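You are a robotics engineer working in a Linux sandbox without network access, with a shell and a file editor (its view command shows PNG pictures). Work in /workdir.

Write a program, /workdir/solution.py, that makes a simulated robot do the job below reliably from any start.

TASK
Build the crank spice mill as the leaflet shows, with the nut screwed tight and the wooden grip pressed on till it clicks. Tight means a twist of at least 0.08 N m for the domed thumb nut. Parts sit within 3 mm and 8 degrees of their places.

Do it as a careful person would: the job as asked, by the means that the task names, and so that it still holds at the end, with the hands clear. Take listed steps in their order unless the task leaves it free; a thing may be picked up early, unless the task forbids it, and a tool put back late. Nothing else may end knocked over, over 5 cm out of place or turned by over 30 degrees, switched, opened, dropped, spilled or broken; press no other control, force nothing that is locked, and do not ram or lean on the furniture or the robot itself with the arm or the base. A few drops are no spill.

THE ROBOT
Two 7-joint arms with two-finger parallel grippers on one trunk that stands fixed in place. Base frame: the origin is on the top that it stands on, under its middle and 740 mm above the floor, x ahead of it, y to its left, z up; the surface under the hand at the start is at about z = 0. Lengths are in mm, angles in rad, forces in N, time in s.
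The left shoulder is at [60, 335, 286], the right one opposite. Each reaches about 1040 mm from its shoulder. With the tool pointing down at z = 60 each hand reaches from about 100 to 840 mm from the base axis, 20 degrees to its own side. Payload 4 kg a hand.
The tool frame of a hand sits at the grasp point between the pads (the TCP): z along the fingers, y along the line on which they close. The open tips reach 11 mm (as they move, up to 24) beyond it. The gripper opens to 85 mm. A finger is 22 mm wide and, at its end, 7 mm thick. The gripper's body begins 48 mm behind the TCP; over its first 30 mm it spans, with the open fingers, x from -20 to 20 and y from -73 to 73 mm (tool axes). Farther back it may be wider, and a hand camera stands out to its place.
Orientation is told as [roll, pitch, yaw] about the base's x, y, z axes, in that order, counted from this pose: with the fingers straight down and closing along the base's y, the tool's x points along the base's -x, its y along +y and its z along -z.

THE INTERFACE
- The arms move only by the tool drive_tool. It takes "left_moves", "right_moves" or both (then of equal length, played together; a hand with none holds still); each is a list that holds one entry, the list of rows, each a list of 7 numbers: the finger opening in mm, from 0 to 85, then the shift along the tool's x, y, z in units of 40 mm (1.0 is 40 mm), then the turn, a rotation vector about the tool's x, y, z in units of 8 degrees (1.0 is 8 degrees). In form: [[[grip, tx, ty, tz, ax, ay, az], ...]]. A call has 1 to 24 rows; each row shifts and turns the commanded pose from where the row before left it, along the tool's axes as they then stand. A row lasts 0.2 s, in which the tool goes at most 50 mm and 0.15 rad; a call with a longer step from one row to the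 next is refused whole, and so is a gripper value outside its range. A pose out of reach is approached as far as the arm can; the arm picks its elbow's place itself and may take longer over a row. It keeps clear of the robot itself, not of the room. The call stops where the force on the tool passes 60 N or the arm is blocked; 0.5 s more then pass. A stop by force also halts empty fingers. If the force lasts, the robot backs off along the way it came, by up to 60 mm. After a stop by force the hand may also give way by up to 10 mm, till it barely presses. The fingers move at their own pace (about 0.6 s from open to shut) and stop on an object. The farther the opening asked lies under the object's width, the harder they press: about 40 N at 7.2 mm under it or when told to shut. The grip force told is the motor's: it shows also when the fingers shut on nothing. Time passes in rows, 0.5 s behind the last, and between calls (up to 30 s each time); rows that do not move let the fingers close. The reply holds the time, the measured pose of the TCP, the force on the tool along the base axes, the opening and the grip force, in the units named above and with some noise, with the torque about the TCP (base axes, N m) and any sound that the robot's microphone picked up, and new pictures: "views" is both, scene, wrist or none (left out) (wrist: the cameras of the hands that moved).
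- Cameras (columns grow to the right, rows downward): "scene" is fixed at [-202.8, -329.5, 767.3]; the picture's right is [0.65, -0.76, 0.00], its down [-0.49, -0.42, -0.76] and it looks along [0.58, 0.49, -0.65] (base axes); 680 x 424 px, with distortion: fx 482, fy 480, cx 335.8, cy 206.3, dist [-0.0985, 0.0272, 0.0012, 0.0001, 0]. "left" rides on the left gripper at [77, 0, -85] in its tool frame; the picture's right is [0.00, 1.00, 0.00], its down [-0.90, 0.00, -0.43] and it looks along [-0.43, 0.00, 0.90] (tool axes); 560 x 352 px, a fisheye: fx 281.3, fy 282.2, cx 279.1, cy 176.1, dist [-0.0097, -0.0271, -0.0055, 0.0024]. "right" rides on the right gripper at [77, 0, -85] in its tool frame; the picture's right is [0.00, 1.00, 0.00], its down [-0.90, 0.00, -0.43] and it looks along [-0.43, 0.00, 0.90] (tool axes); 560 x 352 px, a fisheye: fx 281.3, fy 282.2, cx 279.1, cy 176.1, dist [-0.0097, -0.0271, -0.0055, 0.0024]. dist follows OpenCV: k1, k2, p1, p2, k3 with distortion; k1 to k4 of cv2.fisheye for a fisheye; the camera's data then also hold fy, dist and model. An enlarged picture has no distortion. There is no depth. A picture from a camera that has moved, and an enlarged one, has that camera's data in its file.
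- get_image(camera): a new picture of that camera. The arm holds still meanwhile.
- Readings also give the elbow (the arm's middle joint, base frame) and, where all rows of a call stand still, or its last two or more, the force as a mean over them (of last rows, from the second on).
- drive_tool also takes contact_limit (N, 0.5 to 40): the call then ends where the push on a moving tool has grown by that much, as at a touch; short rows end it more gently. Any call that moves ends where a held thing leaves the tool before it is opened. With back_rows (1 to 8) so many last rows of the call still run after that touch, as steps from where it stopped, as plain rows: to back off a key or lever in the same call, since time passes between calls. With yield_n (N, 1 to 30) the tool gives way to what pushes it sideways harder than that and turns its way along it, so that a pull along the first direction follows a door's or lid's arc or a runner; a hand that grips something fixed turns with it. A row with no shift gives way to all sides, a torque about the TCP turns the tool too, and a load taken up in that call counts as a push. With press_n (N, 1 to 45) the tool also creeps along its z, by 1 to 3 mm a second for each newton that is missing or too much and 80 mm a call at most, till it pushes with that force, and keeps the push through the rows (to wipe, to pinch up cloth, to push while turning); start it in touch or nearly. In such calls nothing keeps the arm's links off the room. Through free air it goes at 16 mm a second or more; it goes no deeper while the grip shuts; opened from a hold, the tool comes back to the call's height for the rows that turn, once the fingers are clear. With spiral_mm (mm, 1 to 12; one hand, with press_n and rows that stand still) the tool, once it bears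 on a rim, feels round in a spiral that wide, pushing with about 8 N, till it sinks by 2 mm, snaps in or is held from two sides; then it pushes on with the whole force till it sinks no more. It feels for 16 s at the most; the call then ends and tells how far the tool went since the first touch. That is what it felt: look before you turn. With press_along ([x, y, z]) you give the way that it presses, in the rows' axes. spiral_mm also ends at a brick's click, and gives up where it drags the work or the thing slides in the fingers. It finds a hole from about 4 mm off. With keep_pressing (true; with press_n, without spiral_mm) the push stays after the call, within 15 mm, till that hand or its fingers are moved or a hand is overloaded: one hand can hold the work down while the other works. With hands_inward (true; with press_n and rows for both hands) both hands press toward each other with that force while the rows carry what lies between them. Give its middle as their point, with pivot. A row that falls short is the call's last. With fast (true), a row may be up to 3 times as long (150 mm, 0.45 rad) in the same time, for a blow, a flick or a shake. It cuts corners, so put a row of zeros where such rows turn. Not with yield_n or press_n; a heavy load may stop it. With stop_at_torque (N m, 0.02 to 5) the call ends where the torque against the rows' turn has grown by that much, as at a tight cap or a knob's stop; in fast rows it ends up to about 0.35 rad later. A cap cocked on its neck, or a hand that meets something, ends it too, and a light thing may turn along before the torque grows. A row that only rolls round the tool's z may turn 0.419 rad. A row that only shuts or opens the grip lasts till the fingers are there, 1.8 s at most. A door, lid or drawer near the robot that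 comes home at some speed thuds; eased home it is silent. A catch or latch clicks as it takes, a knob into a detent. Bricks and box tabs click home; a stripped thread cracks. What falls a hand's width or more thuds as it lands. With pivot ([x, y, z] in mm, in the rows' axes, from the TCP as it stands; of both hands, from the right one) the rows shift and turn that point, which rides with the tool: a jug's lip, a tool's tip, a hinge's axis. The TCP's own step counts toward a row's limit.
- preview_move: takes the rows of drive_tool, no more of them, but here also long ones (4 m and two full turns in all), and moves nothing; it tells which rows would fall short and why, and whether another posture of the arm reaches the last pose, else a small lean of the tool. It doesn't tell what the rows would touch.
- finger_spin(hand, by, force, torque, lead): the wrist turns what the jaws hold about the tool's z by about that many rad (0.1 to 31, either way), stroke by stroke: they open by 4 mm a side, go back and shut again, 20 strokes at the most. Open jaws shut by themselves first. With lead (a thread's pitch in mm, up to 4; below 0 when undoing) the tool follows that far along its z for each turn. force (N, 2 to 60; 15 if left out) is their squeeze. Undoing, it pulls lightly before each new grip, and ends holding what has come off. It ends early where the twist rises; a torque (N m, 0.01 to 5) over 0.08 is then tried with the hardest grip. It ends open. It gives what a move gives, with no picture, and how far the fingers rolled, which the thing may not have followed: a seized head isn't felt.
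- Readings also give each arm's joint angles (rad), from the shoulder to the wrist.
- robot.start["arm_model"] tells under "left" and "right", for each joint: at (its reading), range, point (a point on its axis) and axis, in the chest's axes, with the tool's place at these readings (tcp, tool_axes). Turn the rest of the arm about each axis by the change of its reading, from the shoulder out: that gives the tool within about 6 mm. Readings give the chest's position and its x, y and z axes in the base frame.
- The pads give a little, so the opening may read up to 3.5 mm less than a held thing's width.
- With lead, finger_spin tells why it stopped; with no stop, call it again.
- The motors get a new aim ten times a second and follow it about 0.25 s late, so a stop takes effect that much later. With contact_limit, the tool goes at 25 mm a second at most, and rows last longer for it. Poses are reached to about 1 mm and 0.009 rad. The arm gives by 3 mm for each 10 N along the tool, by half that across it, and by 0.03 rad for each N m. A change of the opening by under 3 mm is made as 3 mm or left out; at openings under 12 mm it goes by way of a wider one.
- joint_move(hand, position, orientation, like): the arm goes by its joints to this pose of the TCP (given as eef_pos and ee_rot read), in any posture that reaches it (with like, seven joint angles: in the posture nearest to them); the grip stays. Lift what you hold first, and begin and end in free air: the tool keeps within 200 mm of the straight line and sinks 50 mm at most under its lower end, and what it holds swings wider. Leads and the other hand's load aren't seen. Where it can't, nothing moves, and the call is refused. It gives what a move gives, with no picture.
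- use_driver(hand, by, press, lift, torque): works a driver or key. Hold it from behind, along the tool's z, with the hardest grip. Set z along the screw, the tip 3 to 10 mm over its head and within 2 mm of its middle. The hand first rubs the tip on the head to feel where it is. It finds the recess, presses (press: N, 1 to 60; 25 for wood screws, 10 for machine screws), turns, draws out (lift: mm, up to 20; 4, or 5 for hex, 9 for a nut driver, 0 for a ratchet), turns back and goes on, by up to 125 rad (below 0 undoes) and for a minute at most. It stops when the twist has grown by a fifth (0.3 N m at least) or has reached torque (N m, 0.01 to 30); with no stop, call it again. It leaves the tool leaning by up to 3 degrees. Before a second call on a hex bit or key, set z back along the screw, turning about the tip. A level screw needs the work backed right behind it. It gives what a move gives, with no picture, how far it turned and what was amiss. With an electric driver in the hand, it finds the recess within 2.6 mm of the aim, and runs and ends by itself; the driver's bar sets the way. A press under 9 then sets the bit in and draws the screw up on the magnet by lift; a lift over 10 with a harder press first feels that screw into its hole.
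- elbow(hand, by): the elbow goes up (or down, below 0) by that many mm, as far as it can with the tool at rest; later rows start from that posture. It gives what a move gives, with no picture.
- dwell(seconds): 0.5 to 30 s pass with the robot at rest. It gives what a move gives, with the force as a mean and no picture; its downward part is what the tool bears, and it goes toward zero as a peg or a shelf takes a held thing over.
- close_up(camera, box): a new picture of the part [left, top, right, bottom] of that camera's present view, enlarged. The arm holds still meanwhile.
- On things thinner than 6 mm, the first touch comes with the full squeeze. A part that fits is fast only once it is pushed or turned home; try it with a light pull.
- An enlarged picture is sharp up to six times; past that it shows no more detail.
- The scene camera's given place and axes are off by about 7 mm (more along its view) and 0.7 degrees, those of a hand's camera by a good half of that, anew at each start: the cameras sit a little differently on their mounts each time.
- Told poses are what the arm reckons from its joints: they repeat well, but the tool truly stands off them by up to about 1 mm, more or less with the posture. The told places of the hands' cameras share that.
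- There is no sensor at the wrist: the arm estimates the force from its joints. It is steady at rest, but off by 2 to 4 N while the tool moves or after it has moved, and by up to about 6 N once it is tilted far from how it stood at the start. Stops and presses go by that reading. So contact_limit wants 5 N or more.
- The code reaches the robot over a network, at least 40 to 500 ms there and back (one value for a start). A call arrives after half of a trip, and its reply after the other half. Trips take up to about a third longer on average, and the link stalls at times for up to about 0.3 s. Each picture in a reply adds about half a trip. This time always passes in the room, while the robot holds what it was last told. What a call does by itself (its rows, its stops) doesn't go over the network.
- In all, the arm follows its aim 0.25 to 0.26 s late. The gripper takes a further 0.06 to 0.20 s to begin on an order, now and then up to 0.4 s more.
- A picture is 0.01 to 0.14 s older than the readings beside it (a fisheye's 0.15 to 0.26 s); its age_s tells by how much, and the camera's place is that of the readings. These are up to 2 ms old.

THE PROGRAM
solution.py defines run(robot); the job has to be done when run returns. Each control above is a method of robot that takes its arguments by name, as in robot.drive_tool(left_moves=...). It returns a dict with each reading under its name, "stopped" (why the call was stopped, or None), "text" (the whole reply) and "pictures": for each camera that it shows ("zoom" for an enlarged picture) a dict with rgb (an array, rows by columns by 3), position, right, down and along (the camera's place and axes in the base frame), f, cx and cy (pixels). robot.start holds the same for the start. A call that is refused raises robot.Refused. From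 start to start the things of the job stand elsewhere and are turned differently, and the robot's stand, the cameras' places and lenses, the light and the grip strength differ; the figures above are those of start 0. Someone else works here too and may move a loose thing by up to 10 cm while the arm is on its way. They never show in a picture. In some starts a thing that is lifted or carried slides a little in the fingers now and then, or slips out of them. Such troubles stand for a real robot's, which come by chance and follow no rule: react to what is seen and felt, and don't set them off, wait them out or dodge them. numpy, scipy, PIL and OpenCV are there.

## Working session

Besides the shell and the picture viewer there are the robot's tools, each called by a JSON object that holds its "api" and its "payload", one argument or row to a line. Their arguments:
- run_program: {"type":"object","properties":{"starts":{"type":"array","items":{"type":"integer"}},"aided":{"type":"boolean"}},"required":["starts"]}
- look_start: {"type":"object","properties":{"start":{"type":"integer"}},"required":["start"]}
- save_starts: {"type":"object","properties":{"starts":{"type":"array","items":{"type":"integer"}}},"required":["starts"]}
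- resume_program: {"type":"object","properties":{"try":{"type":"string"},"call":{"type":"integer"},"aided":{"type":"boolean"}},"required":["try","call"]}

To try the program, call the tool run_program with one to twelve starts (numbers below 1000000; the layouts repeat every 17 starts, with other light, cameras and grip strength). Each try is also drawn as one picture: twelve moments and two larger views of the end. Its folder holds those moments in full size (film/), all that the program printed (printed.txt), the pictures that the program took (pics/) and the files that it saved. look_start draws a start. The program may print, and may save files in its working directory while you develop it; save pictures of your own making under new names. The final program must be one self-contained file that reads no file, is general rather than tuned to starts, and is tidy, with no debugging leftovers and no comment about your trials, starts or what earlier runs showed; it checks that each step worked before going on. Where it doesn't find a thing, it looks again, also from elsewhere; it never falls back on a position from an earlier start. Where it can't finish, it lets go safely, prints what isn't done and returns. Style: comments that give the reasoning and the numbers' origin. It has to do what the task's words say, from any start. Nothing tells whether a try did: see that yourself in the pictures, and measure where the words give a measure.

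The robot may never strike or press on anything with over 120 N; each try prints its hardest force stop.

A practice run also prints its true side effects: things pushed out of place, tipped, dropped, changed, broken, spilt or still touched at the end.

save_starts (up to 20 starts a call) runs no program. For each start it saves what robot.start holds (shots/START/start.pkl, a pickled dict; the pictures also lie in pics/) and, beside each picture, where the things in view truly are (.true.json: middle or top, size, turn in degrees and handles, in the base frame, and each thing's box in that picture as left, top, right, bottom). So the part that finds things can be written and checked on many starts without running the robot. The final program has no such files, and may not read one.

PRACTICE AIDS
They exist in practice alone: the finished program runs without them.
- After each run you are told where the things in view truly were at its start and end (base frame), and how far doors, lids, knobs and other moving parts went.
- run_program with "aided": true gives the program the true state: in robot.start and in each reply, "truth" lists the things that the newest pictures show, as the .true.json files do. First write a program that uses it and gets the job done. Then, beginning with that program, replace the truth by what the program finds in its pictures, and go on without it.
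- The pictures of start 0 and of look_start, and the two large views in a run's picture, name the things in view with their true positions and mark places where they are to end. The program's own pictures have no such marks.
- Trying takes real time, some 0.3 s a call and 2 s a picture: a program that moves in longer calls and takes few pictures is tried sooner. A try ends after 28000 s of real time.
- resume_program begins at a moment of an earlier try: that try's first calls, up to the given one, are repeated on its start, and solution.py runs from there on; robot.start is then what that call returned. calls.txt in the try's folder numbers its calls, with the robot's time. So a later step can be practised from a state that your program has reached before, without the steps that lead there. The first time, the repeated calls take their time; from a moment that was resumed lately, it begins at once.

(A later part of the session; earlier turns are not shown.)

```bash
cd /workdir/dev; cat p8_bench.py p9a_mover.py p9b_finder.py
```

```text
# ======================================================================================
# What is known of the bench
# ======================================================================================

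def best_views(views, point, count=4):
    """The views that look down on a point most steeply."""
    def merit(view):
        pixel = view.project(point)
        clear = sample(clear_pixels(view), pixel[None, None])[0, 0] * view.shows(pixel)
        return clear * unit(view.camera[:3, 3] - point)[2]
    return [view for view in sorted(views, key=merit, reverse=True)[:count] if merit(view) > 0.3]


def colours_fit(name, frame, views):
    """Whether most of what the views show at that place has the thing's colour."""
    if name not in HUES:
        return True
    points = carry(frame, SHAPES[name].top)
    _, green, blue = np.vstack([sample(tones(view), view.project(points)[None])[0]
                                for view in views]).T
    least, most = HUES[name]
    right = (least < green - blue) & (green - blue < most)
    # The crank's tone is 4.2 to 4.8; a tray is as grey, but at 4.9 to 5.6.
    return np.mean(right & (green < 5.0) if name == "crank" else right) > 0.55


def stances(name):
    """The ways in which a thing may lie on the bench."""
    if name == "crank":  # flat, across something, or with either end up on a rim
        return [pose(turn([0, pitch, 0]), height * UP)
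                for height, pitch in ((2, 0), (13, 0), (2, -0.3), (18, 0.25))]
    if name in FURNITURE:  # half a turn on from here, these face the robot
        return [pose(about_z(np.pi))]
    return [pose(None, 0 * UP if name == "body" else 3 * UP)]


def readings(name, frame):
    """The poses that a rough sighting of a thing could also stand for."""
    def about(point, *turns):
        return [frame @ pose(rotation, point) @ pose(None, np.negative(point)) for rotation in turns]

    if name == "crank":  # it may lie on a rim, on a rest or on another part
        return about([38, 0, 3], *(about_z(end) @ turn([0, pitch, 0]) @ turn([roll, 0, 0])
                                   for end in (0, np.pi) for roll, pitch in
                                   ((0, 0), (0, 0.3), (0, -0.3), (0.7, 0), (-0.7, 0))))
    if name == "drawer":
        return [frame, *about([0, 36, 0], about_z(np.pi)), *about([0, 42, 0], about_z(np.pi))]
    return [frame]


class Bench:
    """Where the things stand, as last seen."""

    def __init__(self):
        self.places = {}

    def floor(self, point):
        """The height of what a thing would stand on there."""
        for name in self.places.keys() & TRAYS:
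            if np.all(np.abs(carry(inverse(self.places[name]), point)[:2]) < SHAPES[name].high[:2]):
                return TRAY_FLOOR
        return 0.0

    def neighbours(self, name, frame):
        """The things that may hide some of this one, as (shape, frame)."""
        middle = carry(frame, SHAPES[name].middle)
        return [(SHAPES[other], place) for other, place in self.places.items()
                if other not in (name, *FURNITURE) and SHAPES[name].reach + SHAPES[other].reach
                > np.linalg.norm(carry(place, SHAPES[other].middle) - middle)]

    def taken(self, name, frame):
        """Whether a thing with this pose would lie within another."""
        if name in FURNITURE:
            return np.mean([self.floor(at) > 0 for at in carry(frame, SHAPES[name].cloud[::20])]) > 0.1
        points = carry(frame, SHAPES[name].top)
        return any(np.mean(shape.holds(carry(inverse(place), points))) > 0.15
                   for shape, place in self.neighbours(name, frame))

    def measure(self, name, frames, views, doubt):
        """The best fit of a thing that stands on the bench, from any of these poses."""
        others = self.neighbours(name, frames[0])
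        free = SLIDE + SWIVEL * (name in PERIODS)
        if name == "crank":
            free += LIFT + TILT
        elif name not in FURNITURE:
            height = self.floor(carry(frames[0], SHAPES[name].middle)) + (name == "spindle")
            frames = [shifted(frame, (height - frame[2, 3]) * UP) for frame in frames]
        return max((fit(SHAPES[name], frame, views, free, doubt, others) for frame in frames),
                   key=lambda found: found.share)

    def sightings(self, name, chart):
        """Fits of a thing to the four likeliest places on a chart, the best first."""
        shape, found = SHAPES[name], []
        for score, frame in chart.guesses(shape, stances(name), PERIODS.get(name, 0)):
            views = best_views(chart.views, carry(frame, shape.middle))
            if views and not self.taken(name, frame) and colours_fit(name, frame, views):
                sighting = self.measure(name, readings(name, frame), views, 4.0)
                if not self.taken(name, sighting.frame):
                    found.append((score + sighting.share, sighting))
            if len(found) == 4:
                break
        return [sighting for _, sighting in sorted(found, key=lambda entry: -entry[0])]


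# ======================================================================================
# Getting about
# ======================================================================================

WRIST_CEILING = 580.0  # a shelf hangs over the bench from 640 mm up
CARRY_HEIGHT = 62.0  # over every low part, also one that has been moved unseen
STRAIN_LIMIT = 0.8
COLUMN = Lathe([(0, 0), (52, 0), (52, 190), (72, 210), (72, 360), (0, 360)]).surface(8.0)
MAST = rod(58, 0, 330).surface(8.0)


class Mover:
    """Moves the hands about the bench, clear of what is known to stand there."""

    def __init__(self, robot):
        self.rig = Rig(robot)
        self.bench = Bench()
        self.places = self.bench.places
        self.parks = {}

    def obstacles(self, arm, without=()):
        """Points on all that this hand could run into."""
        other = self.rig.other(arm)
        clouds = [MAST, *(COLUMN + each.shoulder * [1, 1, 0] for each in self.rig.arms)]
        clouds += [carry(other.pose, block.surface(10.0)) for block in gripper(other.opening)]
        clouds += [carry(frame, SHAPES[name].cloud) for name, frame in self.places.items()
                   if name not in without]
        return np.vstack(clouds)

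    def clearance(self, blocks, tool, obstacles):
        """How near these blocks in the tool's frame come to an obstacle, up to 30 mm. The wall
        at the bench's right end, 650 mm from the leaflet's middle, counts from 600 mm on."""
        corners = np.vstack([block.corners for block in blocks])
        local = carry(inverse(tool), obstacles)
        near = local[np.all((local > corners.min(0) - 30) & (local < corners.max(0) + 30), axis=1)]
        wall = carry(tool, corners)[:, 1].min() - (self.places["leaflet"][1, 3] - 600)
        return min(30.0, wall, *(block.distance(near).min(initial=30.0) for block in blocks))

    def headroom(self, blocks, tool):
        """How high the lowest corner of these blocks is over the bench or a tray's floor."""
        corners = carry(tool, np.vstack([block.corners for block in blocks]))
        return min(corner[2] - self.bench.floor(corner)
                   for corner in corners[np.argsort(corners[:, 2])[:8]])

    def hand(self, arm):
        """The gripper and what it holds, as blocks."""
        blocks = gripper(arm.width if arm.load else max(arm.opening, arm.width))
        return blocks + [arm.load.bounds()] if arm.load else blocks

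    def travel(self, arm, goal):
        """Up, across and down to the goal, once the other hand is out of the way."""
        other = self.rig.other(arm)
        if not other.needed:
            self.park(other)
        self.cross(arm, goal)

    def park(self, arm):
        if gap(arm.aim, self.parks[arm])[0] > 5:
            self.cross(arm, self.parks[arm])

    def cross(self, arm, goal):
        start, blocks, obstacles = arm.aim, self.hand(arm), self.obstacles(arm)
        lowest = max(start[2, 3], goal[2, 3])
        if np.hypot(*(goal - start)[:2, 3]) > 60:
            lowest = max(lowest, *(end[2, 3] + CARRY_HEIGHT - self.headroom(blocks, end)
                                   for end in (start, goal)))
        best = np.inf, None
        for height in np.arange(lowest, max(lowest, WRIST_CEILING - HAND) + 1, 20):
            above = [shifted(end, (height - end[2, 3]) * UP) for end in (start, goal)]
            ends = min(10.0, *(self.clearance(blocks, end, obstacles) for end in (start, goal)))
            routes = [(max(0.3, *map(arm.strain, route)) + 0.004 * len(route), route)
                      for route in arm.routes(*above)]
            for cost, route in sorted(routes, key=lambda entry: entry[0]):
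                cost += (height - lowest) / 400
                if cost < best[0]:
                    room = min(self.clearance(blocks, tool, obstacles) for tool in route)
                    if room > min(ends, 3.0) - 0.5:
                        best = min(best, (cost + max(0, 15 - room) / 15, [above[0], *route]),
                                   key=lambda entry: entry[0])
            if best[0] < 0.45 + (height - lowest) / 400:
                break
        if best[1] is None:
            raise Trouble(f"the {arm.side} hand has no free way")
        arm.go(*best[1], goal, rest=2)
        # The reach is reckoned for an elbow straight up, and it drifts aside in long moves.
        joints = arm.read("joint angles")
        if abs(joints[2] * np.sin(joints[1])) > 0.25:
            self.rig.call("elbow", hand=arm.side, by=300)

    def vantage(self, arm, point, radius, height, yaw, slant):
        """The reachable pose with a free view of a point that is nearest to the wished one."""
        blocks, obstacles = gripper(WIDE_OPEN), self.obstacles(arm)
        changes = itertools.product(wrap(circle(16)), (0, -0.15, 0.15, -0.3, 0.3, 0.5),
                                    (0, -0.3, 0.3, -0.55, 0.55), (1, 1.25, 0.8, 1.5))
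        for aside, flatter, lean, farther in sorted(changes, key=lambda change: np.abs(
                np.subtract(change, [0, 0, 0, 1])) @ [0.5, 1.5, 0.7, 1.2]):
            tool = arm.looking_at(point, height * farther, yaw + aside, slant + flatter, lean)
            # The picture spans -0.18 to 1.06 rad from the fingers' line; the palm hides its end.
            if not (0 <= slant + flatter + lean <= 0.8 and arm.strain(tool) < 0.6
                    and tool[2, 3] - HAND * tool[2, 2] <= WRIST_CEILING):
                continue
            sight = carry(tool, arm.mount[:3, 3]) - point
            along = np.clip((obstacles - point) @ unit(sight), radius + 10, np.linalg.norm(sight))
            if (np.linalg.norm(obstacles - point - np.outer(along, unit(sight)), axis=1).min() > 8
                    and self.headroom(blocks, tool) > 25
                    and self.clearance(blocks, tool, obstacles) > 15):
                return tool
        raise Trouble(f"the {arm.side} hand can't get a view of {np.round(point)}")

    def look(self, arm, point, radius, height, yaw, slant):
        """An enlarged picture of what lies within the radius round a point."""
        goal = self.vantage(arm, point, radius, height, yaw, slant)
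        arm.opening = WIDE_OPEN
        self.travel(arm, goal)
        return arm.zoom(ball(point, radius))

    def nearer_arm(self, point):
        """The arm that gets over a point more easily; at a tie, the one on that side."""
        return min(self.rig.arms, key=lambda arm: np.linalg.norm(point - arm.shoulder) / 1000 + min(
            1.0, arm.strain(pose(downward(arm.easy_yaw(point)), point * [1, 1, 0] + 200 * UP))))


# ======================================================================================
# Finding things
# ======================================================================================

# Looks at the body from which a hand camera's mount is worked out, as (roll, height, slant):
# rolling the hand shows a sideways offset, and two heights part it from a tilt.
MOUNT_LOOKS = ((0, 288, 0.3), (1.5, 288, 0.1), (1.5, 170, 0.35), (0, 170, 0.15),
               (-1.5, 170, 0.35), (-1.5, 288, 0.55))
# Spots that together show the bench, as x and the distance to either side of the body.
SURVEY_SPOTS = ((440, 230), (200, 120), (200, 330), (380, 400))
OUTER_SPOTS = ((60, 180), (40, 450), (520, 330), (200, 0))
SURVEY_HEIGHT = 335.0
# Large and plain things are sought first, so that the small ones aren't found on them.
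SEARCH_ORDER = (*FURNITURE, "drawer", "hopper", "cover", "spindle", "ring burr", "crank",
                "setting ring", "nut", "grip", "collar")
SIGHTED = 0.3  # the share of its edges from which a thing counts as seen
LINTEL = line_edge((-38, -50, 47.4), (38, -50, 47.4), 3.0)  # the top of the drawer's mouth


class Finder(Mover):
    """Finds the things and measures where they stand."""

    def survey(self):
        """Find the body, calibrate both hand cameras on it, and chart the bench."""
        self.places["body"] = self.first_sight()
        middle = self.places["body"][:3, 3]
        # Till it is found, the leaflet is taken to stand as close behind the body as it can.
        self.places["leaflet"] = pose(about_z(-np.pi / 2), middle + [90, 0, 0])
        self.leave_start(middle[1])
        close, wide = [], []
        for arm in self.rig.arms:
            for roll, height, slant in MOUNT_LOOKS:
                close.append(self.look(arm, middle + 43 * UP, 95, height,
                                       arm.easy_yaw(middle) + roll, slant))
                wide += [arm.snap()] * (height > 250)
            wide += [self.overlook(arm, spot) for spot in self.spots(arm, SURVEY_SPOTS)]
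        for doubt in (9.0, 2.0):
            found = fit(SHAPES["body"], self.places["body"], close, SLIDE + SWIVEL, doubt,
                        calibrate=self.rig.arms)
            self.places["body"] = found.frame
        if np.sort(found.shares)[2] < SIGHTED:
            raise Trouble("the pictures of the body don't agree")
        chart = Chart(wide, (-50, middle[1] - 440), (720, middle[1] + 480))
        for name in SEARCH_ORDER:
            for sighting in self.bench.sightings(name, chart)[:1]:
                if sighting.share > SIGHTED:
                    self.places[name] = sighting.frame

    def first_sight(self):
        """The body's rough place: where two uncalibrated cameras agree on it."""
        pictures = self.rig.robot.start["pictures"]
        views = [View(pictures[arm.side], arm) for arm in self.rig.arms] + [View(pictures["scene"])]
        seen = []
        for extra in (None, *self.rig.arms, *self.rig.arms):
            if extra:  # a step toward the robot shows more of the bench, and uncovers it
                extra.go(shifted(extra.aim, [-50, 0, 0]), rest=2)
                views = [extra.snap()]
            for view in views:
                seen += self.bench.sightings("body", Chart([view], (100, -450), (620, 550)))[:1]
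            for one, other in itertools.combinations(seen, 2):
                if gap(one.frame, other.frame)[0] < 40 and min(one.share, other.share) > SIGHTED:
                    return one.frame
        raise Trouble("the mill's body is not to be seen")

    def leave_start(self, middle):
        """Get down from under the shelf, and out to either side of the work."""
        for arm, side in zip(self.rig.arms, (1, -1)):
            place = np.array([400, middle + side * 480, 250])
            self.parks[arm] = pose(downward(arm.easy_yaw(place)), place)
            x, y = arm.aim[:2, 3]
            arm.go(pose(arm.aim[:3, :3], [x, y, 250]), pose(arm.aim[:3, :3], [min(x, 400), y, 250]))
        for arm in sorted(self.rig.arms, key=lambda arm: gap(arm.aim, self.parks[arm])[0]):
            arm.swing(self.parks[arm])

    def spots(self, arm, pattern):
        middle = np.mean([park[1, 3] for park in self.parks.values()])
        side = np.sign(arm.shoulder[1])
        return [np.array([x, middle + side * aside, 0]) for x, aside in pattern]

    def overlook(self, arm, spot, roll=0.0):
        """A wide picture of the bench round a spot."""
        goal = self.vantage(arm, spot, 160, SURVEY_HEIGHT, arm.easy_yaw(spot) + roll, 0.2)
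        arm.opening = WIDE_OPEN
        self.travel(arm, goal)
        return arm.snap()

    def inspect(self, arm, name, frame, yaw):
        """Measure a thing in close pictures, steep and slanting. True if it is there."""
        shape = SHAPES[name]
        middle = carry(frame, shape.middle)
        looks = [(0, 0.15), (0, 0.5)] + [(1.4, 0.45)] * (name == "crank")
        views = [self.look(arm, middle, shape.reach + 12, 140 + shape.reach, yaw + roll, slant)
                 for roll, slant in looks]
        found = self.bench.measure(name, readings(name, frame), views, 3.0)
        if min(found.shares, default=0) < 0.7 * SIGHTED or found.share < SIGHTED or not colours_fit(
                name, found.frame, views):
            return False
        self.places[name] = found.frame
        return True

    def seek(self, name, near=None):
        """Look for a thing round a place, then over the whole bench."""
        self.places.pop(name, None)
        spots = [spot for pattern in (SURVEY_SPOTS, OUTER_SPOTS) for arm in self.rig.arms
                 for spot in self.spots(arm, pattern)]
        if near is not None:
            spots = sorted([near * [1, 1, 0], *spots], key=lambda spot: np.hypot(*(spot - near)[:2]))
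        for spot in spots:
            arm = self.nearer_arm(spot)
            try:
                views = [self.overlook(arm, spot, roll) for roll in (-0.8, 0.8)]
                chart = Chart(views, spot[:2] - 230, spot[:2] + 230)
                for sighting in self.bench.sightings(name, chart)[:2]:
                    place = sighting.frame[:3, 3]
                    arm = self.nearer_arm(place)
                    if sighting.share > SIGHTED and self.inspect(arm, name, sighting.frame,
                                                                 arm.easy_yaw(place)):
                        return
            except Trouble as trouble:
                print(f"looking for the {name}: {trouble}")
        raise Trouble(f"the {name} is not to be found")

    def locate(self, name, arm=None, yaw=None):
        """Bring a thing's place up to date; it may have been moved."""
        if name not in self.places:
            return self.seek(name)
        place = self.places[name][:3, 3]
        arm = arm or self.nearer_arm(place)
        if not self.inspect(arm, name, self.places[name], arm.easy_yaw(place) if yaw is None else yaw):
            print(f"the {name} is not where it was")
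            self.seek(name, place)

    def shows_mouth(self, frame):
        """Whether the side of the body that is -y in this frame has the drawer's mouth."""
        middle = carry(frame, [0, -50, 30])
        view = self.look(self.nearer_arm(middle), middle, 60, 190, heading(frame[:3, 1]), 0.7)
        edges = Edges(view, carry(frame, LINTEL[:, :3]), LINTEL[:, 3:] @ frame[:3, :3].T, 4.0)
        # The mouth's top edge is borne out along most of its length; the wood's figure on a
        # plain side gives 0.45 at the most.
        return np.mean(edges.match(np.zeros(len(LINTEL)), 1.0)[1]) > 0.6
```

```bash
cd /workdir/dev; cat p9c_handler.py; echo ------; cat dbg.py; echo ------; cat x0.py; echo -----; cat exp.py; echo ----; cat off.py; cat pr.sh mont.py sheet.py
```

```text
# ======================================================================================
# Taking things up and setting them down
# ======================================================================================

TOUCH = 6.0  # N; the force reading wanders by up to 4 N in a move
PAD = 11.0  # half a pad's width; things are held that far in from the fingertips as well
LEANS = (0, -0.25, 0.25, -0.45, 0.45, -0.65, 0.65)
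RESTING = 1.5  # the cost of setting a thing down to take it anew, against strain and lean
# How wide a round thing is where it is pinched, and how far over its foot the fingertips
# end: that keeps them off what it will sit on.
PINCHES = {"ring burr": (52, 20.5), "cover": (24, 15.5), "collar": (18, 2.5),
           "setting ring": (35, 2), "nut": (23.3, 2), "grip": (27.8, 10)}
# How far a held thing may have slid along and turned about the tool's axes: flat pads leave
# it little freedom but in their own plane.
SLIP = (2.0, 0.4, 3.0, 0.015, 0.1, 0.015)

Grasp = collections.namedtuple("Grasp", "cost tool width")


def pinch(point, yaw, lean, width, cost=0.0):
    """A grasp with the pads' middle over a point and their lowest corner at its height."""
    axes = downward(yaw, lean)
    pad = np.add(point, PAD * (np.cos(lean) + abs(np.sin(lean))) * UP)
    return Grasp(cost + abs(lean), pose(axes, pad - (tip_reach(width) - PAD) * axes[:, 2]), width)


def grasps(name, frame):
    """The ways to take a thing with this pose; the tool's poses are in the thing's frame."""
    if name == "hopper":  # wider than the jaws: pinch its rim, along the slope of its wall
        return [Grasp(0.0, pose(turn(np.cross(UP, outward) * 0.33) @ downward(yaw),
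                                45 * outward + 47.2 * UP), 6.7)
                for yaw in circle(16) for outward in (level(yaw + np.pi / 2), level(yaw - np.pi / 2))]
    if name == "drawer":  # just behind its front, or in its middle if the fingers lean
        return [pinch([0, 42 if lean else 14, 8], yaw, lean, 78)
                for yaw in (-np.pi / 2, np.pi / 2) for lean in LEANS]
    if name == "spindle":  # by its square
        return [pinch([0, 0, 127], yaw, lean, 5.9) for yaw in circle(4) for lean in LEANS[:5]]
    if name == "crank":  # best near its balance point, with its eye in the camera's view
        roll = np.arctan2(frame[2, 1], frame[2, 2])
        upright = pose(turn([-roll, 0, 0]), 3 * UP) @ pose(None, -(3 + 4 * abs(np.sin(roll))) * UP)
        return [grasp._replace(tool=upright @ grasp.tool)
                for x, width, cost in ((28, 11.6, 0), (0, 17.8, 0.15), (44, 11.6, 0.2), (58, 11.6, 0.5))
                for yaw in (0, np.pi) for lean in LEANS for height in (1.0, 2.5)
                for grasp in [pinch([x, 0, height], yaw, lean, width, cost + 0.05 * yaw + 0.2 * height)]]
    width, height = PINCHES[name]
    return [pinch(height * UP, yaw, lean, width) for yaw in circle(24) for lean in LEANS]


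def tightness(room):
    """The cost of working with so many mm to spare."""
    return np.inf if room < 1.0 else max(0.0, 8 - room) / 7


class Load:
    """A thing in a gripper. `hold` is its pose in the tool's frame."""

    def __init__(self, arm, name, home, view):
        self.arm, self.name, self.shape = arm, name, SHAPES[name]
        self.home, self.width = home, arm.width
        self.hold = inverse(arm.pose) @ home
        # One picture tells distance poorly, but with the same error each time. So later fits
        # are compared with this one, taken while the thing still stands at a known height.
        self.seen = self.fitted(self.hold, view, 1.0).frame

    @property
    def frame(self):
        return self.arm.pose @ self.hold

    def bounds(self):
        cloud = carry(self.hold, self.shape.cloud)
        return Box(*zip(cloud.min(axis=0), cloud.max(axis=0)))

    def fitted(self, hold, view, doubt):
        sway = np.multiply(SLIP, [1, 3, 1, 3, 1, 1] if self.name == "hopper" else 1)
        found = fit(self.shape, view.tool @ hold, [view], range(6), doubt, axes=view.tool[:3, :3],
                    sway=sway)
        found.frame = inverse(view.tool) @ found.frame
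        return found

    def check(self):
        """Look whether the thing has slid in the fingers, and follow it if it has."""
        view = self.arm.zoom(ball(carry(self.frame, self.shape.middle), self.shape.reach + 8))
        found = max((self.fitted(self.seen, view, doubt) for doubt in (1.0, 4.0)),
                    key=lambda found: found.share)
        change = found.frame @ inverse(self.seen)
        moved = np.linalg.norm(carry(change @ self.hold, self.shape.cloud)
                               - carry(self.hold, self.shape.cloud), axis=1).max()
        if found.share < 0.6 * SIGHTED:
            raise Trouble(f"the {self.name} doesn't show in the fingers as it did")
        if moved > 0.7:
            self.hold, self.seen = change @ self.hold, found.frame


class Handler(Finder):
    """Picks things up so that they can be used, if need be by way of a rest on the bench."""

    def seating(self, arm, name, hold, width):
        """The cost of putting a thing that is held so in its place, and its pose there."""
        raise NotImplementedError

    def plan(self, name, for_use, without=()):
        """The best (arm, grasp, opening) for a thing, or None."""
        frame, best = self.places[name], (np.inf, None)
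        obstacles = {arm: self.obstacles(arm, (name, *without)) for arm in self.rig.arms}
        options = [(grasp.cost + arm.strain(frame @ grasp.tool), arm, grasp)
                   for arm in self.rig.arms for grasp in grasps(name, frame)]
        for cost, arm, grasp in sorted(options, key=lambda option: option[0]):
            tool = frame @ grasp.tool
            if cost >= best[0] or cost - grasp.cost > STRAIN_LIMIT:
                continue
            if self.headroom(gripper(grasp.width), tool) < 0.6:
                continue
            squeeze, opening = min(
                (extra + tightness(self.clearance(gripper(opening), tool, obstacles[arm])), opening)
                for spare, extra in ((15, 0), (7, 0.2))
                for opening in [min(WIDE_OPEN, grasp.width + spare)])
            cost += squeeze + 0.5 * max(0, arm.strain(shifted(tool, 80 * UP)) - 0.5)
            if for_use and cost < best[0]:
                cost += min(RESTING, self.seating(arm, name, inverse(grasp.tool), grasp.width)[0])
            if cost < best[0]:
                best = cost, (arm, grasp, opening)
        return best[1]

    def blocker(self, name, plan):
        """The loose thing that lies on this one or leaves no room for the fingers, if any."""
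        shape, frame = SHAPES[name], self.places[name]
        loose = [other for other in self.places if other not in (name, "spindle", *self.fixed)]
        for other in loose:
            points = carry(inverse(frame) @ self.places[other], SHAPES[other].cloud)
            over = points[points[:, 2] > shape.middle[2], :2]
            if name in PINCHES and np.any(np.linalg.norm(over, axis=1) < shape.high[0] - 1):
                return other
        if plan is None:
            for other in sorted(loose, key=lambda other: gap(frame, self.places[other])[0])[:2]:
                if self.plan(name, False, [other]):
                    return other
            raise Trouble(f"no hand can get at the {name}")
        return None

    def pick(self, name, for_use=True):
        """Take a thing up, and return the arm that holds it."""
        if name not in self.places:
            self.seek(name)
        plan = self.plan(name, for_use)
        self.locate(name, *(plan[0], heading(-(self.places[name] @ plan[1].tool)[:3, 0])) if plan else ())
        plan = self.plan(name, for_use)
        blocker = self.blocker(name, plan)
        if blocker and for_use:
            self.set_down(self.pick(blocker, False))
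            return self.pick(name)
        if plan is None:
            raise Trouble(f"no hand can get at the {name}")
        self.grasp(name, *plan)
        return plan[0]

    def grasp(self, name, arm, grasp, opening):
        shape = SHAPES[name]

        def glance(frame, doubt, free=SLIDE):
            view = arm.zoom(ball(carry(frame, shape.middle), shape.reach + 8))
            found = fit(shape, frame, [view], free, doubt, self.bench.neighbours(name, frame),
                        sway=(3, 3, 1.5, 0.1, 0.1, 0.1))
            if found.share < 0.7 * SIGHTED:
                raise Trouble(f"the {name} is not where it was measured")
            return found.frame, view

        tool = self.places[name] @ grasp.tool
        top = carry(self.places[name], shape.cloud)[:, 2].max()
        back = pose(None, [0, 0, (top + 12 - carry(tool, tip_reach(opening) * UP)[2]) / tool[2, 2]])
        arm.opening = opening
        self.travel(arm, tool @ back)
        self.places[name], _ = glance(self.places[name], 2.0)
        tool = self.places[name] @ grasp.tool
        arm.go(tool @ back, rest=1)
        arm.settle(tool @ back, within=0.6)
        if arm.drive(arm.aim @ inverse(back), step=4, contact_limit=TOUCH + 2, rest=1):
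            arm.go(arm.aim @ back, step=10)
            raise Trouble(f"the fingers met something on their way down to the {name}")
        arm.settle(tool, within=0.4)
        arm.jaws(grasp.width - 8 if name == "drawer" else 0)
        try:
            if not -3.5 < arm.width - grasp.width < 2.5:
                raise Trouble(f"the jaws shut to {arm.width:.1f} mm on the {name}")
            free = range(6) if name == "crank" else SLIDE + SWIVEL * (name == "drawer")
            frame, view = glance(arm.pose @ inverse(grasp.tool), 1.5, free)
        except Trouble:
            arm.jaws(opening)
            arm.go(arm.aim @ back, step=10)
            raise
        arm.load = Load(arm, name, frame, view)
        del self.places[name]
        arm.go(shifted(arm.aim, 25 * UP), step=8)

    def lower(self, arm, by, step=2.5):
        """Go straight down till a touch. True if there was one."""
        stopped = arm.drive(shifted(arm.aim, -by * UP), step=step, contact_limit=TOUCH, rest=2)
        self.still_held(arm)
        return bool(stopped)

    def still_held(self, arm):
        if arm.load and arm.width < arm.load.width - 2.5:
            raise Trouble(f"the {arm.load.name} has slipped out of the fingers")

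    def release(self, arm):
        """Let go, and draw the fingers back along themselves till they are over the thing."""
        load, frame = arm.load, arm.load.frame
        arm.jaws(load.width + 11)
        self.places[load.name], arm.load = frame, None
        tip = carry(arm.aim, tip_reach(arm.opening) * UP)[2]
        top = carry(frame, load.shape.cloud)[:, 2].max()
        arm.go(arm.aim @ pose(None, [0, 0, (top + 12 - tip) / min(arm.aim[2, 2], -0.5)]), step=10, rest=2)

    def resting_place(self, arm):
        """A free place from which the held thing is easily taken again."""
        load, best = arm.load, (np.inf, None)
        if load.name == "spindle":  # it stands only in its socket
            return load.home
        body, obstacles = self.places["body"], self.obstacles(arm)
        blocks, outline = gripper(min(WIDE_OPEN, load.width + 11)), [Box(*zip(load.shape.low, load.shape.high))]
        ahead = body[:3, 3] - [170, 0, 0]
        spots = [np.array([x, body[1, 3] + aside, 0]) for x in range(150, 451, 30)
                 for aside in range(-330, 331, 30)]
        costs = [np.linalg.norm(spot - ahead) / 600 + min(
            taker.strain(pose(downward(taker.easy_yaw(spot)), spot + 25 * UP))
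            for taker in self.takers(load.name)) for spot in spots]
        for cost, spot in sorted(zip(costs, spots), key=lambda entry: entry[0]):
            for yaw in circle(12) if cost < best[0] else ():
                frame = pose(about_z(yaw), spot + self.bench.floor(spot) * UP) @ pose(
                    None, load.shape.middle * [-1, -1, 0])
                tool = frame @ inverse(load.hold)
                total = cost + arm.strain(tool)
                if total < min(best[0], cost + STRAIN_LIMIT):
                    total += tightness(min(self.clearance(outline, frame, obstacles) - 20,
                                           self.clearance(blocks, tool, obstacles)))
                    best = min(best, (total, frame), key=lambda entry: entry[0])
        if best[1] is None:
            raise Trouble(f"there is no room to set the {load.name} down")
        return best[1]

    def set_down(self, arm):
        frame = self.resting_place(arm)
        hover = shifted(frame, 20 * UP)
        self.travel(arm, hover @ inverse(arm.load.hold))
        arm.load.check()
        arm.go(hover @ inverse(arm.load.hold), rest=1)
        self.lower(arm, 21)
        self.release(arm)

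    def fetch(self, name):
        """Get a thing into a hand that can put it in its place. Returns that arm."""
        for _ in range(4):
            arm = next((arm for arm in self.rig.arms if arm.load), None) or self.pick(name)
            load = arm.load
            if load.name == name and self.seating(arm, name, load.hold, load.width)[0] < np.inf:
                return arm
            self.set_down(arm)
        raise Trouble(f"the {name} can't be taken in a way that suits its place")

------

import pickle
np.set_printoptions(suppress=True,precision=2,linewidth=200)
def show(a,tag=''):
    l=a.rig.reading; h=a.side
    print(tag,h[0],'t',l['time'],'pos',l[h+'_eef_pos'],'lag',np.round(a.pose[:3,3]-a.aim[:3,3],1),'rot',l[h+'_ee_rot'],'F',l[h+'_force'],'T',l[h+'_wrist_torque'],'w',l[h+'_grip_width'],'gf',l[h+'_grasp_force'],'J',np.round(l[h+'_joint angles'],2),'stop',l['stopped'])
def freeze(v,tag=None):
    ok,b=cv2.imencode('.png',v.rgb)
    return dict(tag=tag,png=b.tobytes(),focal=v.focal,centre=v.centre,lens=v.lens,dist=v.dist,told=v.told,side=v.arm.side if v.arm else None,tool=v.tool,opening=v.opening,mount=v.arm.mount.copy() if v.arm else None)
def ball(c,r): return np.array(c,float)+r*np.vstack([np.eye(3),-np.eye(3)])
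------

M0={'left': [[-0.00664, -0.9023, -0.43115, 78.91759], [0.99997, -0.00383, -0.00737, -4.02634], [0.005, -0.43119, 0.9023, -84.57169], [0.0, 0.0, 0.0, 1.0]], 'right': [[0.00492, -0.90446, -0.42663, 75.29078], [0.99999, 0.00414, 0.00277, 3.80689], [-0.00074, -0.42664, 0.90447, -86.34743], [0.0, 0.0, 0.0, 1.0]]}
D=[]
def desc(F): return f"{F[:3,3]} {np.degrees(Rotation.from_matrix(F[:3,:3]).as_euler('xyz'))}"
def keep(v,tag):
    if v is not None:
        D.append(freeze(v,tag)); pickle.dump(D,open('D.pkl','wb'))
    return v
def setup(robot):
    if 'arm_model' not in robot.start:
        robot.start['arm_model']={s:dict(point=[[60,330*k,0]],axis=[[0,0,-k]]) for s,k in(('left',1),('right',-1))}
    if not all(s in robot.start.get('pictures',{}) for s in('left','right')):
        robot.start['pictures']={s:robot.get_image(camera=s)['pictures'][s] for s in('left','right')}
    rig=Rig(robot)
    for a in rig.arms: a.mount=pose(Rotation.from_matrix(np.array(M0[a.side])[:3,:3]).as_matrix(),np.array(M0[a.side])[:3,3])
    return rig
def measure(a,name,F,yaw,free,slants=(.05,.5),d=220,h=200,shape=None,others=(),doubt=2):
    sh=shape or SHAPES[name]; c=carry(F,sh.middle); V=[]
    for k,sl in enumerate(slants):
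        a.travel(a.looking_at(c,d,yaw,sl),h if k==0 else 0); V.append(keep(a.zoom(ball(c,sh.reach+8)),name))
    f=fit(sh,F,V,free,doubt,others); print('measure',name,desc(f.frame),f.shares); return f.frame
def inhand(a,name,G,free=(0,1),shape=None):
    sh=shape or SHAPES[name]; F=a.pose@G; v=keep(a.zoom(ball(carry(F,sh.middle),sh.reach+4)),'held '+name)
    f=fit(sh,F,[v],free,1.5,axes=a.pose[:3,:3]); G2=inverse(a.pose)@f.frame
    print('inhand',name,desc(inverse(G)@G2),f.shares); return G2
def watch(a,c,r,tag): keep(a.zoom(ball(c,r)),tag)
def truth(rig,*names):
    for t in rig.robot.get_image(camera='right')['truth']:
        if any(n in t['name'] for n in names): print('   truth',t['name'],t['centre'],t['yaw'],t['tilt'],t['foot_top_z'])
def take(a,tool,opening,tag,up=60,squeeze=0):
    a.jaws(opening); a.travel(shifted(tool,UP*up)); a.go(shifted(tool,UP*12),rest=1); a.settle(shifted(tool,UP*12))
    print(a.drive(shifted(a.aim,-UP*12),step=4,contact_limit=8,rest=1)); a.settle(tool); show(a,tag+' down')
    a.jaws(squeeze); show(a,tag+' shut')
def lower(a,by,tag,step=1.5,limit=6):
    r=a.drive(shifted(a.aim,-UP*by),step=step,contact_limit=limit,rest=2); show(a,tag); return r
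TIP=Shape([rod(4,100,125.5,1), square(2.95,125.5,135.8), rod(2.5,135.8,146.6,1)],spacing=.6)
def thread_on(a,w,name,G,top,seat,yaw,c,step=1.5):
    """hover, measure tip, lower"""
    sh=SHAPES[name]; Ry=about_z(yaw-heading((a.pose@G)[:3,0])+heading(-a.pose[:3,0]))
    P=pose(Ry@(a.pose@G)[:3,:3],top); P=pose(turn_onto(P[:3,2],UP)@P[:3,:3],top+UP*4)
    goal=P@inverse(G)
    a.travel(shifted(goal,level(yaw)*(sh.high[0]*.5+8)+UP*6)); G=inhand(a,name,G)
    F=pose(about_z(np.radians(-81)),top-UP*146.6); v=keep(a.zoom(ball(top-UP*12,22)),'tip')
    f=fit(TIP,F,[v],SLIDE+SWIVEL,1.5,others=[(sh,a.pose@G)]); print('tip',desc(f.frame),f.shares)
    P[:2,3]=f.frame[:2,3]; goal=P@inverse(G)
    a.go(goal,rest=1); a.settle(goal); watch(w,top,40,'w')
    d=top[2]+4-seat
    if not lower(a,d-4,name+' mid',step=2.5): lower(a,6,name+' in',step=1)
    print('foot',(a.pose@G)[:3,3]); watch(w,top-UP*30,70,'w')
def tr(rig,name):
    return [t for t in rig.robot.get_image(camera='right')['truth'] if name in t['name']][0]
def brief(r): print(' | '.join(l for l in r['text'].split('\n') if not l.startswith(('left_','right_','chest'))))
-----
def J(a): return np.round(a.read('joint angles')*a.mirror,2)
def move(a,goal,h=0):
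    h=max(h,a.aim[2,3],goal[2,3]); s=shifted(a.aim,UP*(h-a.aim[2,3])); g=shifted(goal,UP*(h-goal[2,3]))
    r=min(a.routes(s,g),key=lambda r:max(a.strain(p) for p in r)+len(r)*.001)
    a.go(s,*r,goal,rest=2); j=J(a)
    if abs(j[2]*np.sin(j[1]))>.25:
        p=a.pose; a.rig.call('elbow',hand=a.side,by=300)
def run(robot):
    rig=Rig(robot); L,R=rig.arms
    T={t['name']:t for t in robot.start['truth'] if t['centre'][2]<300}; pickle.dump(T,open('T.pkl','wb'))
    for c in('scene','left','right'): keep(View(robot.start['pictures'][c],{'left':L,'right':R}.get(c)),'start')
    c=np.array(T['mill body']['centre'])*[1,1,0]
    park={}
    for a,y in((L,max(c[1]+380,420)),(R,min(c[1]-330,-335))):
        p=np.array([330,y,250.]); park[a]=pose(downward(heading(p-a.shoulder)+np.pi),p)
        low=pose(a.aim[:3,:3],[*a.aim[:2,3],250]); a.go(low,pose(a.aim[:3,:3],[min(low[0,3],400),low[1,3],250]))
    for a in sorted(rig.arms,key=lambda a:gap(a.aim,park[a])[0]): a.swing(park[a]); print(a.side,J(a))
    for a in rig.arms:
        side=1 if a is L else -1
        out=heading(c-a.shoulder)+np.pi
        for roll,d,sl in((0,300,.3),(1.5,290,.1),(1.5,180,.35),(0,175,.15),(-1.5,180,.35),(-1.5,340,.55)):
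            g=a.looking_at(c+UP*43,d,out+roll,sl)
            if a.strain(g)>.9: print('skip',roll,d,a.strain(g)); continue
            move(a,g); keep(a.zoom(ball(c+UP*43,95)),'cal')
            if d>250: keep(a.snap(),'survey')
        for x,dy in((440,230),(200,120),(200,330),(380,400)):
            p=np.array([x,c[1]+side*dy,0]); out=heading(p-a.shoulder)+np.pi
            C=[(a.strain(g)+.3*abs(sl-.2)+.05*abs(roll)+max(0,g[0,3]-470)/50+max(0,200-np.hypot(*(g[:2,3]-a.shoulder[:2])))/50+max(0,200-np.hypot(*g[:2,3]))/50+max(0,park[R][1,3]-60-g[1,3])/50,g) for roll in np.arange(-2,2.1,.5) for sl in(0,.2,.4,.6) for g in[a.looking_at(p,335/np.cos(sl),out+roll,sl)]]
            g=min(C,key=lambda k:k[0])[1]; move(a,g); keep(a.snap(),'survey')
        move(a,park[a]); keep(a.snap(),'survey')
----
"""offline helpers"""
import sys,pickle,os,time,glob,json,types
sys.path.insert(0,'/workdir/dev')
from mont import mont
for _f in sorted(glob.glob('/workdir/dev/p[0-9]*_*.py')): exec(compile(open(_f).read(),_f,'exec'))
np.set_printoptions(suppress=True,precision=2,linewidth=200)
class FakeArm:
    def __init__(s,side): s.side=side; s.mount=NOMINAL_MOUNT.copy()
def thaw(d,arms):
    rgb=cv2.imdecode(np.frombuffer(d['png'],np.uint8),1); t=d['told']
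    pic=dict(rgb=rgb,f=d['focal'][0],fy=d['focal'][1],cx=d['centre'][0],cy=d['centre'][1],model=d['lens'],dist=d['dist'],right=t[:3,0],down=t[:3,1],along=t[:3,2],position=t[:3,3])
    a=arms.get(d['side'])
    if a: a.pose=d['tool']; a.width=d['opening']
    v=View(pic,a); v.tag=d['tag']; v.side=d['side']; v.used_mount=d['mount']; return v
def load(path):
    arms={s:FakeArm(s) for s in('left','right')}
    return [thaw(d,arms) for d in pickle.load(open(path,'rb'))],arms
def overlay(v,shape,frame,others=(),gamma=.7,im=None,col=(0,255,0)):
    if im is None: im=np.uint8(255*(v.rgb[:,:,::-1]/255.)**gamma).copy()
    p,d=visible_edges(shape,frame,v,others)
    for q in v.project(p): cv2.circle(im,tuple(np.int32(q*16)),14,col,-1,cv2.LINE_AA,4)
    return im
def section(v,frame,rr,zz,s=12,gamma=.7,step=5):
    """picture warped onto the plane through the frame's z axis that faces the camera (or a given heading)"""
    e=carry(inverse(frame),v.camera[:3,3]); side=level(heading(e)+np.pi/2)
    return plane(v,frame,np.zeros(3),side,UP,(-rr,rr),zz,s,gamma,step)
def plane(v,frame,o,a,b,ar,br,s=12,gamma=.7,step=5):
    A,B=np.meshgrid(np.arange(ar[0],ar[1],1/s),np.arange(br[1],br[0],-1/s))
    im=sample(v.rgb,v.project(carry(frame,np.array(o)+A[...,None]*np.array(a)+B[...,None]*np.array(b))))[:,:,::-1]
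    im=np.uint8(255*(im/255.)**gamma).copy()
    for x in range(int(np.ceil(ar[0]/step)*step),int(ar[1]),step):
        c=int(round((x-ar[0])*s)); im[::3,c]=(0,255,0) if x%(2*step) else (255,255,0)
        if x%(2*step)==0: cv2.putText(im,str(x),(c+2,12),0,.42,(0,0,255),1)
    for y in range(int(np.ceil(br[0]/step)*step),int(br[1]),step):
        r=min(im.shape[0]-1,int(round((br[1]-y)*s))); im[r,::3]=(0,255,0) if y%(2*step) else (255,255,0)
        if y%(2*step)==0: cv2.putText(im,str(y),(2,r-2),0,.42,(0,0,255),1)
    return im
def hcat(ims):
    h=max(i.shape[0] for i in ims); return np.hstack([np.pad(i,((0,h-i.shape[0]),(0,4),(0,0))) for i in ims])
def vcat(ims):
    w=max(i.shape[1] for i in ims); return np.vstack([np.pad(i,((0,4),(0,w-i.shape[1]),(0,0))) for i in ims])
def desc(F): return f"{F[:3,3]} {np.degrees(Rotation.from_matrix(F[:3,:3]).as_euler('xyz'))}"
def load2(run):
    V,arms=load(sorted(glob.glob(f'/workdir/runs/{run}*'))[-1]+'/D.pkl')
    for v in V:
        if v.arm: v.arm.mount=v.used_mount
    return V,arms
NAMES={'body':'mill body','drawer':'grounds drawer','ring burr':'ring burr','spindle':'burr spindle','hopper':'brass hopper','cover':'hopper cover','collar':'spacer collar','setting ring':'setting ring','crank':'crank arm','nut':'domed thumb nut','grip':'crank grip','burr tray':'burr tray','crank tray':'crank tray','leaflet':'leaflet'}
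def true_frame(name,t):
    R=about_z(np.radians(t['yaw'])); sh=SHAPES[name]
    return pose(R,np.array(t['centre'])-R@sh.middle)
def survey_data(s):
    d=glob.glob(f'/workdir/runs/0[12]*_start{s}')[0]; V,arms=load(d+'/D.pkl'); T=pickle.load(open(d+'/T.pkl','rb'))
    from layouts import truths
    T={**{k:v for k,v in truths(s%17).items()},**T}
    return V,arms,{n:T[k] for n,k in NAMES.items()}
def calibrated(s):
    V,arms,T=survey_data(s); M=pickle.load(open('/workdir/dev/M.pkl','rb'))[s]
    for k,a in arms.items(): a.mount=M[k]
    return V,arms,T
# print the newest (or given) run's output, shortened
d=${1:-$(ls -d /workdir/runs/* | tail -1)}; echo $d; sed -e 's/ J \[[^]]*\]//' -e 's/ stop None//' $d/printed.txt | cut -c1-${2:-230}
import sys,cv2,numpy as np,os
def mont(files,out,cols=3,size=450,label=True):
    ims=[]
    for f in files:
        im=cv2.imread(f) if isinstance(f,str) else f
        s=size/im.shape[1]; im=cv2.resize(im,None,fx=s,fy=s,interpolation=cv2.INTER_AREA if s<1 else cv2.INTER_CUBIC)
        if label and isinstance(f,str): cv2.putText(im,'/'.join(f.split('/')[-3:] if label==2 else f.split('/')[-1:])[:-4],(4,16),0,.5,(0,0,255),1)
        ims.append(im)
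    h=max(i.shape[0] for i in ims)
    ims=[np.pad(i,((0,h-i.shape[0]),(0,size-i.shape[1]),(0,0))) for i in ims]
    while len(ims)%cols: ims.append(ims[0]*0)
    cv2.imwrite(out,np.vstack([np.hstack(ims[i:i+cols]) for i in range(0,len(ims),cols)]))
if __name__=='__main__': mont(sys.argv[4:],sys.argv[1],int(sys.argv[2]),int(sys.argv[3]))
"""python3 dev/sheet.py run tagprefix cols size [first last] -> /tmp/a.png"""
exec(open('/workdir/dev/off.py').read())
run=sorted(glob.glob(f'/workdir/runs/{sys.argv[1]}*'))[-1]
V,arms=load(run+'/D.pkl'); ims=[]
tags=sys.argv[2].split(',')
for i,v in enumerate(V):
    if any(v.tag.startswith(t) for t in tags):
        im=np.uint8(255*(v.rgb[:,:,::-1]/255.)**.7).copy(); cv2.putText(im,f'{i} {v.tag}',(4,22),0,.8,(0,0,255),2); ims.append(im)
if len(sys.argv)>5: ims=ims[int(sys.argv[5]):int(sys.argv[6])]
mont(ims,'/tmp/a.png',int(sys.argv[3]),int(sys.argv[4]))
```

View /workdir/start0/pics/000_scene.png

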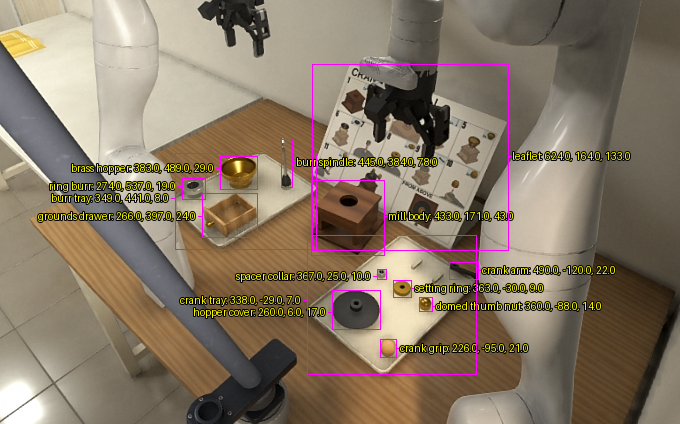

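```bash
cd /workdir; ls runs | head -60; ls runs/012* dev/old; cat /tmp/t6.py; cat dev/layouts.py
```

```text
002_start0
003_start0
004_start0
005_start0
006_start1
007_start0
008_start0
009_start0
010_start0
011_start0
012_start0
013_start0
014_start0
015_start0
016_start0
017_start0
018_start0
019_start17
019_start18
019_start22
020_start19
020_start20
020_start21
020_start23
020_start24
020_start25
020_start26
021_start27
021_start28
021_start29
021_start30
021_start31
021_start32
021_start33
dev/old:
p1_frames.py
p2_view.py
p3_shape.py
p4_fit.py
p5_arm.py
p6_parts.py
x0.py

runs/012_start0:
D.pkl
calls.txt
film
film.png
pics
printed.txt
solution.py
exec(open('/workdir/dev/off.py').read())
for s in map(int,sys.argv[1:]):
    V,arms,T=calibrated(s); t0=time.time(); by=T['body']['centre'][1]
    ch=Chart([v for v in V if v.tag=='survey' or v.tag=='start' and v.arm],(-50,by-440),(590,by+480))
    out=[]; B=Bench(); B.places['body']=true_frame('body',T['body'])
    for n in ['burr tray','crank tray','drawer','hopper','cover','spindle','ring burr','crank','setting ring','nut','grip','collar']:
        sh=SHAPES[n]; t1=time.time()
        G=B.sightings(n,ch)
        d=[np.linalg.norm((carry(g.frame,sh.middle)-T[n]['centre'])[:2]) for g in G]
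        if not G: out.append(n+' NONE'); continue
        dy=np.degrees(wrap(heading(G[0].frame[:3,0])-np.radians(T[n]['yaw']),PERIODS[n])) if n in PERIODS else 0
        bad=[G[k].share for k in range(len(G)) if d[k]>sh.reach*.5+5]
        out.append(f"{n[:7]} {G[0].share:.2f}/{max(bad+[0]):.2f}"+(f" OFF {d[0]:.0f} {dy:.0f}" if d[0]>3 or abs(dy)>4 else '')+(f" tilt {np.degrees(angle_between(G[0].frame[:3,2],UP)):.0f}/{T[n]['tilt']} {time.time()-t1:.0f}s" if n=='crank' else ''))
        B.places[n]=G[0].frame
    print(s,f'{time.time()-t0:.0f}s',' | '.join(out),flush=True)
import json,glob,numpy as np,cv2,pickle
def truths(s):
    T={}
    for f in glob.glob(f'/workdir/shots/{s}/pics/*.true.json'):
        for t in json.load(open(f))['things']: T[t['name']]=t
    return T
if __name__=='__main__':
    ims=[]
    for s in range(17):
        T=truths(s); k=.3; im=np.full((230,400,3),255,np.uint8)
        P=lambda x,y:(int(210-y*k),int(215-x*k))
        for y in(335,-335): cv2.circle(im,P(60,y),int(250*k),(200,200,255),1); cv2.circle(im,P(60,y),4,(0,0,255),-1)
        cv2.circle(im,P(0,0),5,(0,0,0),-1)
        for n,t in T.items():
            c=t['centre']; a=np.radians(t['yaw']); R=np.array([[np.cos(a),-np.sin(a)],[np.sin(a),np.cos(a)]])
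            q=np.array([[1,1],[1,-1],[-1,-1],[-1,1]])*np.array(t['size'][:2])/2@R.T+c[:2]
            col={'crank arm':(0,0,255),'crank grip':(0,140,255),'ring burr':(255,0,0),'mill body':(0,60,120)}.get(n,(90,90,90))
            cv2.polylines(im,[np.array([P(*p) for p in q])],True,col,1)
            if n in('mill body','grounds drawer'): cv2.line(im,P(*c[:2]),P(*(c[:2]+R@[0,-80])),(0,160,0),1)
            if n=='crank arm': cv2.circle(im,P(*(c[:2]+R@[39,0])),2,col,-1)
        cv2.putText(im,str(s),(4,16),0,.6,(0,0,0),1); cv2.rectangle(im,(0,0),(399,229),(0,0,0),1); ims.append(im)
        print(s,len(T),'leaflet',T['leaflet']['centre'],T['leaflet']['yaw'],'body',T['mill body']['centre'][:2],T['mill body']['yaw'],'tilts',{n:t['tilt'] for n,t in T.items() if t['tilt']>2 and n!='leaflet'},'crank',T.get('crank arm',{}).get('foot_top_z'))
    ims+=[np.full_like(ims[0],255)]*3
    cv2.imwrite('/tmp/a.png',np.vstack([np.hstack(ims[i:i+4]) for i in range(0,20,4)]))
```

```bash
cd /workdir; for d in runs/00[6-9]* runs/01[0-8]*; do echo "== $d $(wc -l < $d/printed.txt)"; done; ls start0 start0/pics
```

```text
== runs/006_start1 82
== runs/007_start0 20
== runs/008_start0 24
== runs/009_start0 19
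== runs/010_start0 58
== runs/011_start0 53
== runs/012_start0 54
== runs/013_start0 32
== runs/014_start0 29
== runs/015_start0 173
== runs/016_start0 29
== runs/017_start0 81
== runs/018_start0 110
start0:
pics

start0/pics:
000_left.json
000_left.png
000_right.json
000_right.png
000_scene.json
000_scene.png
```

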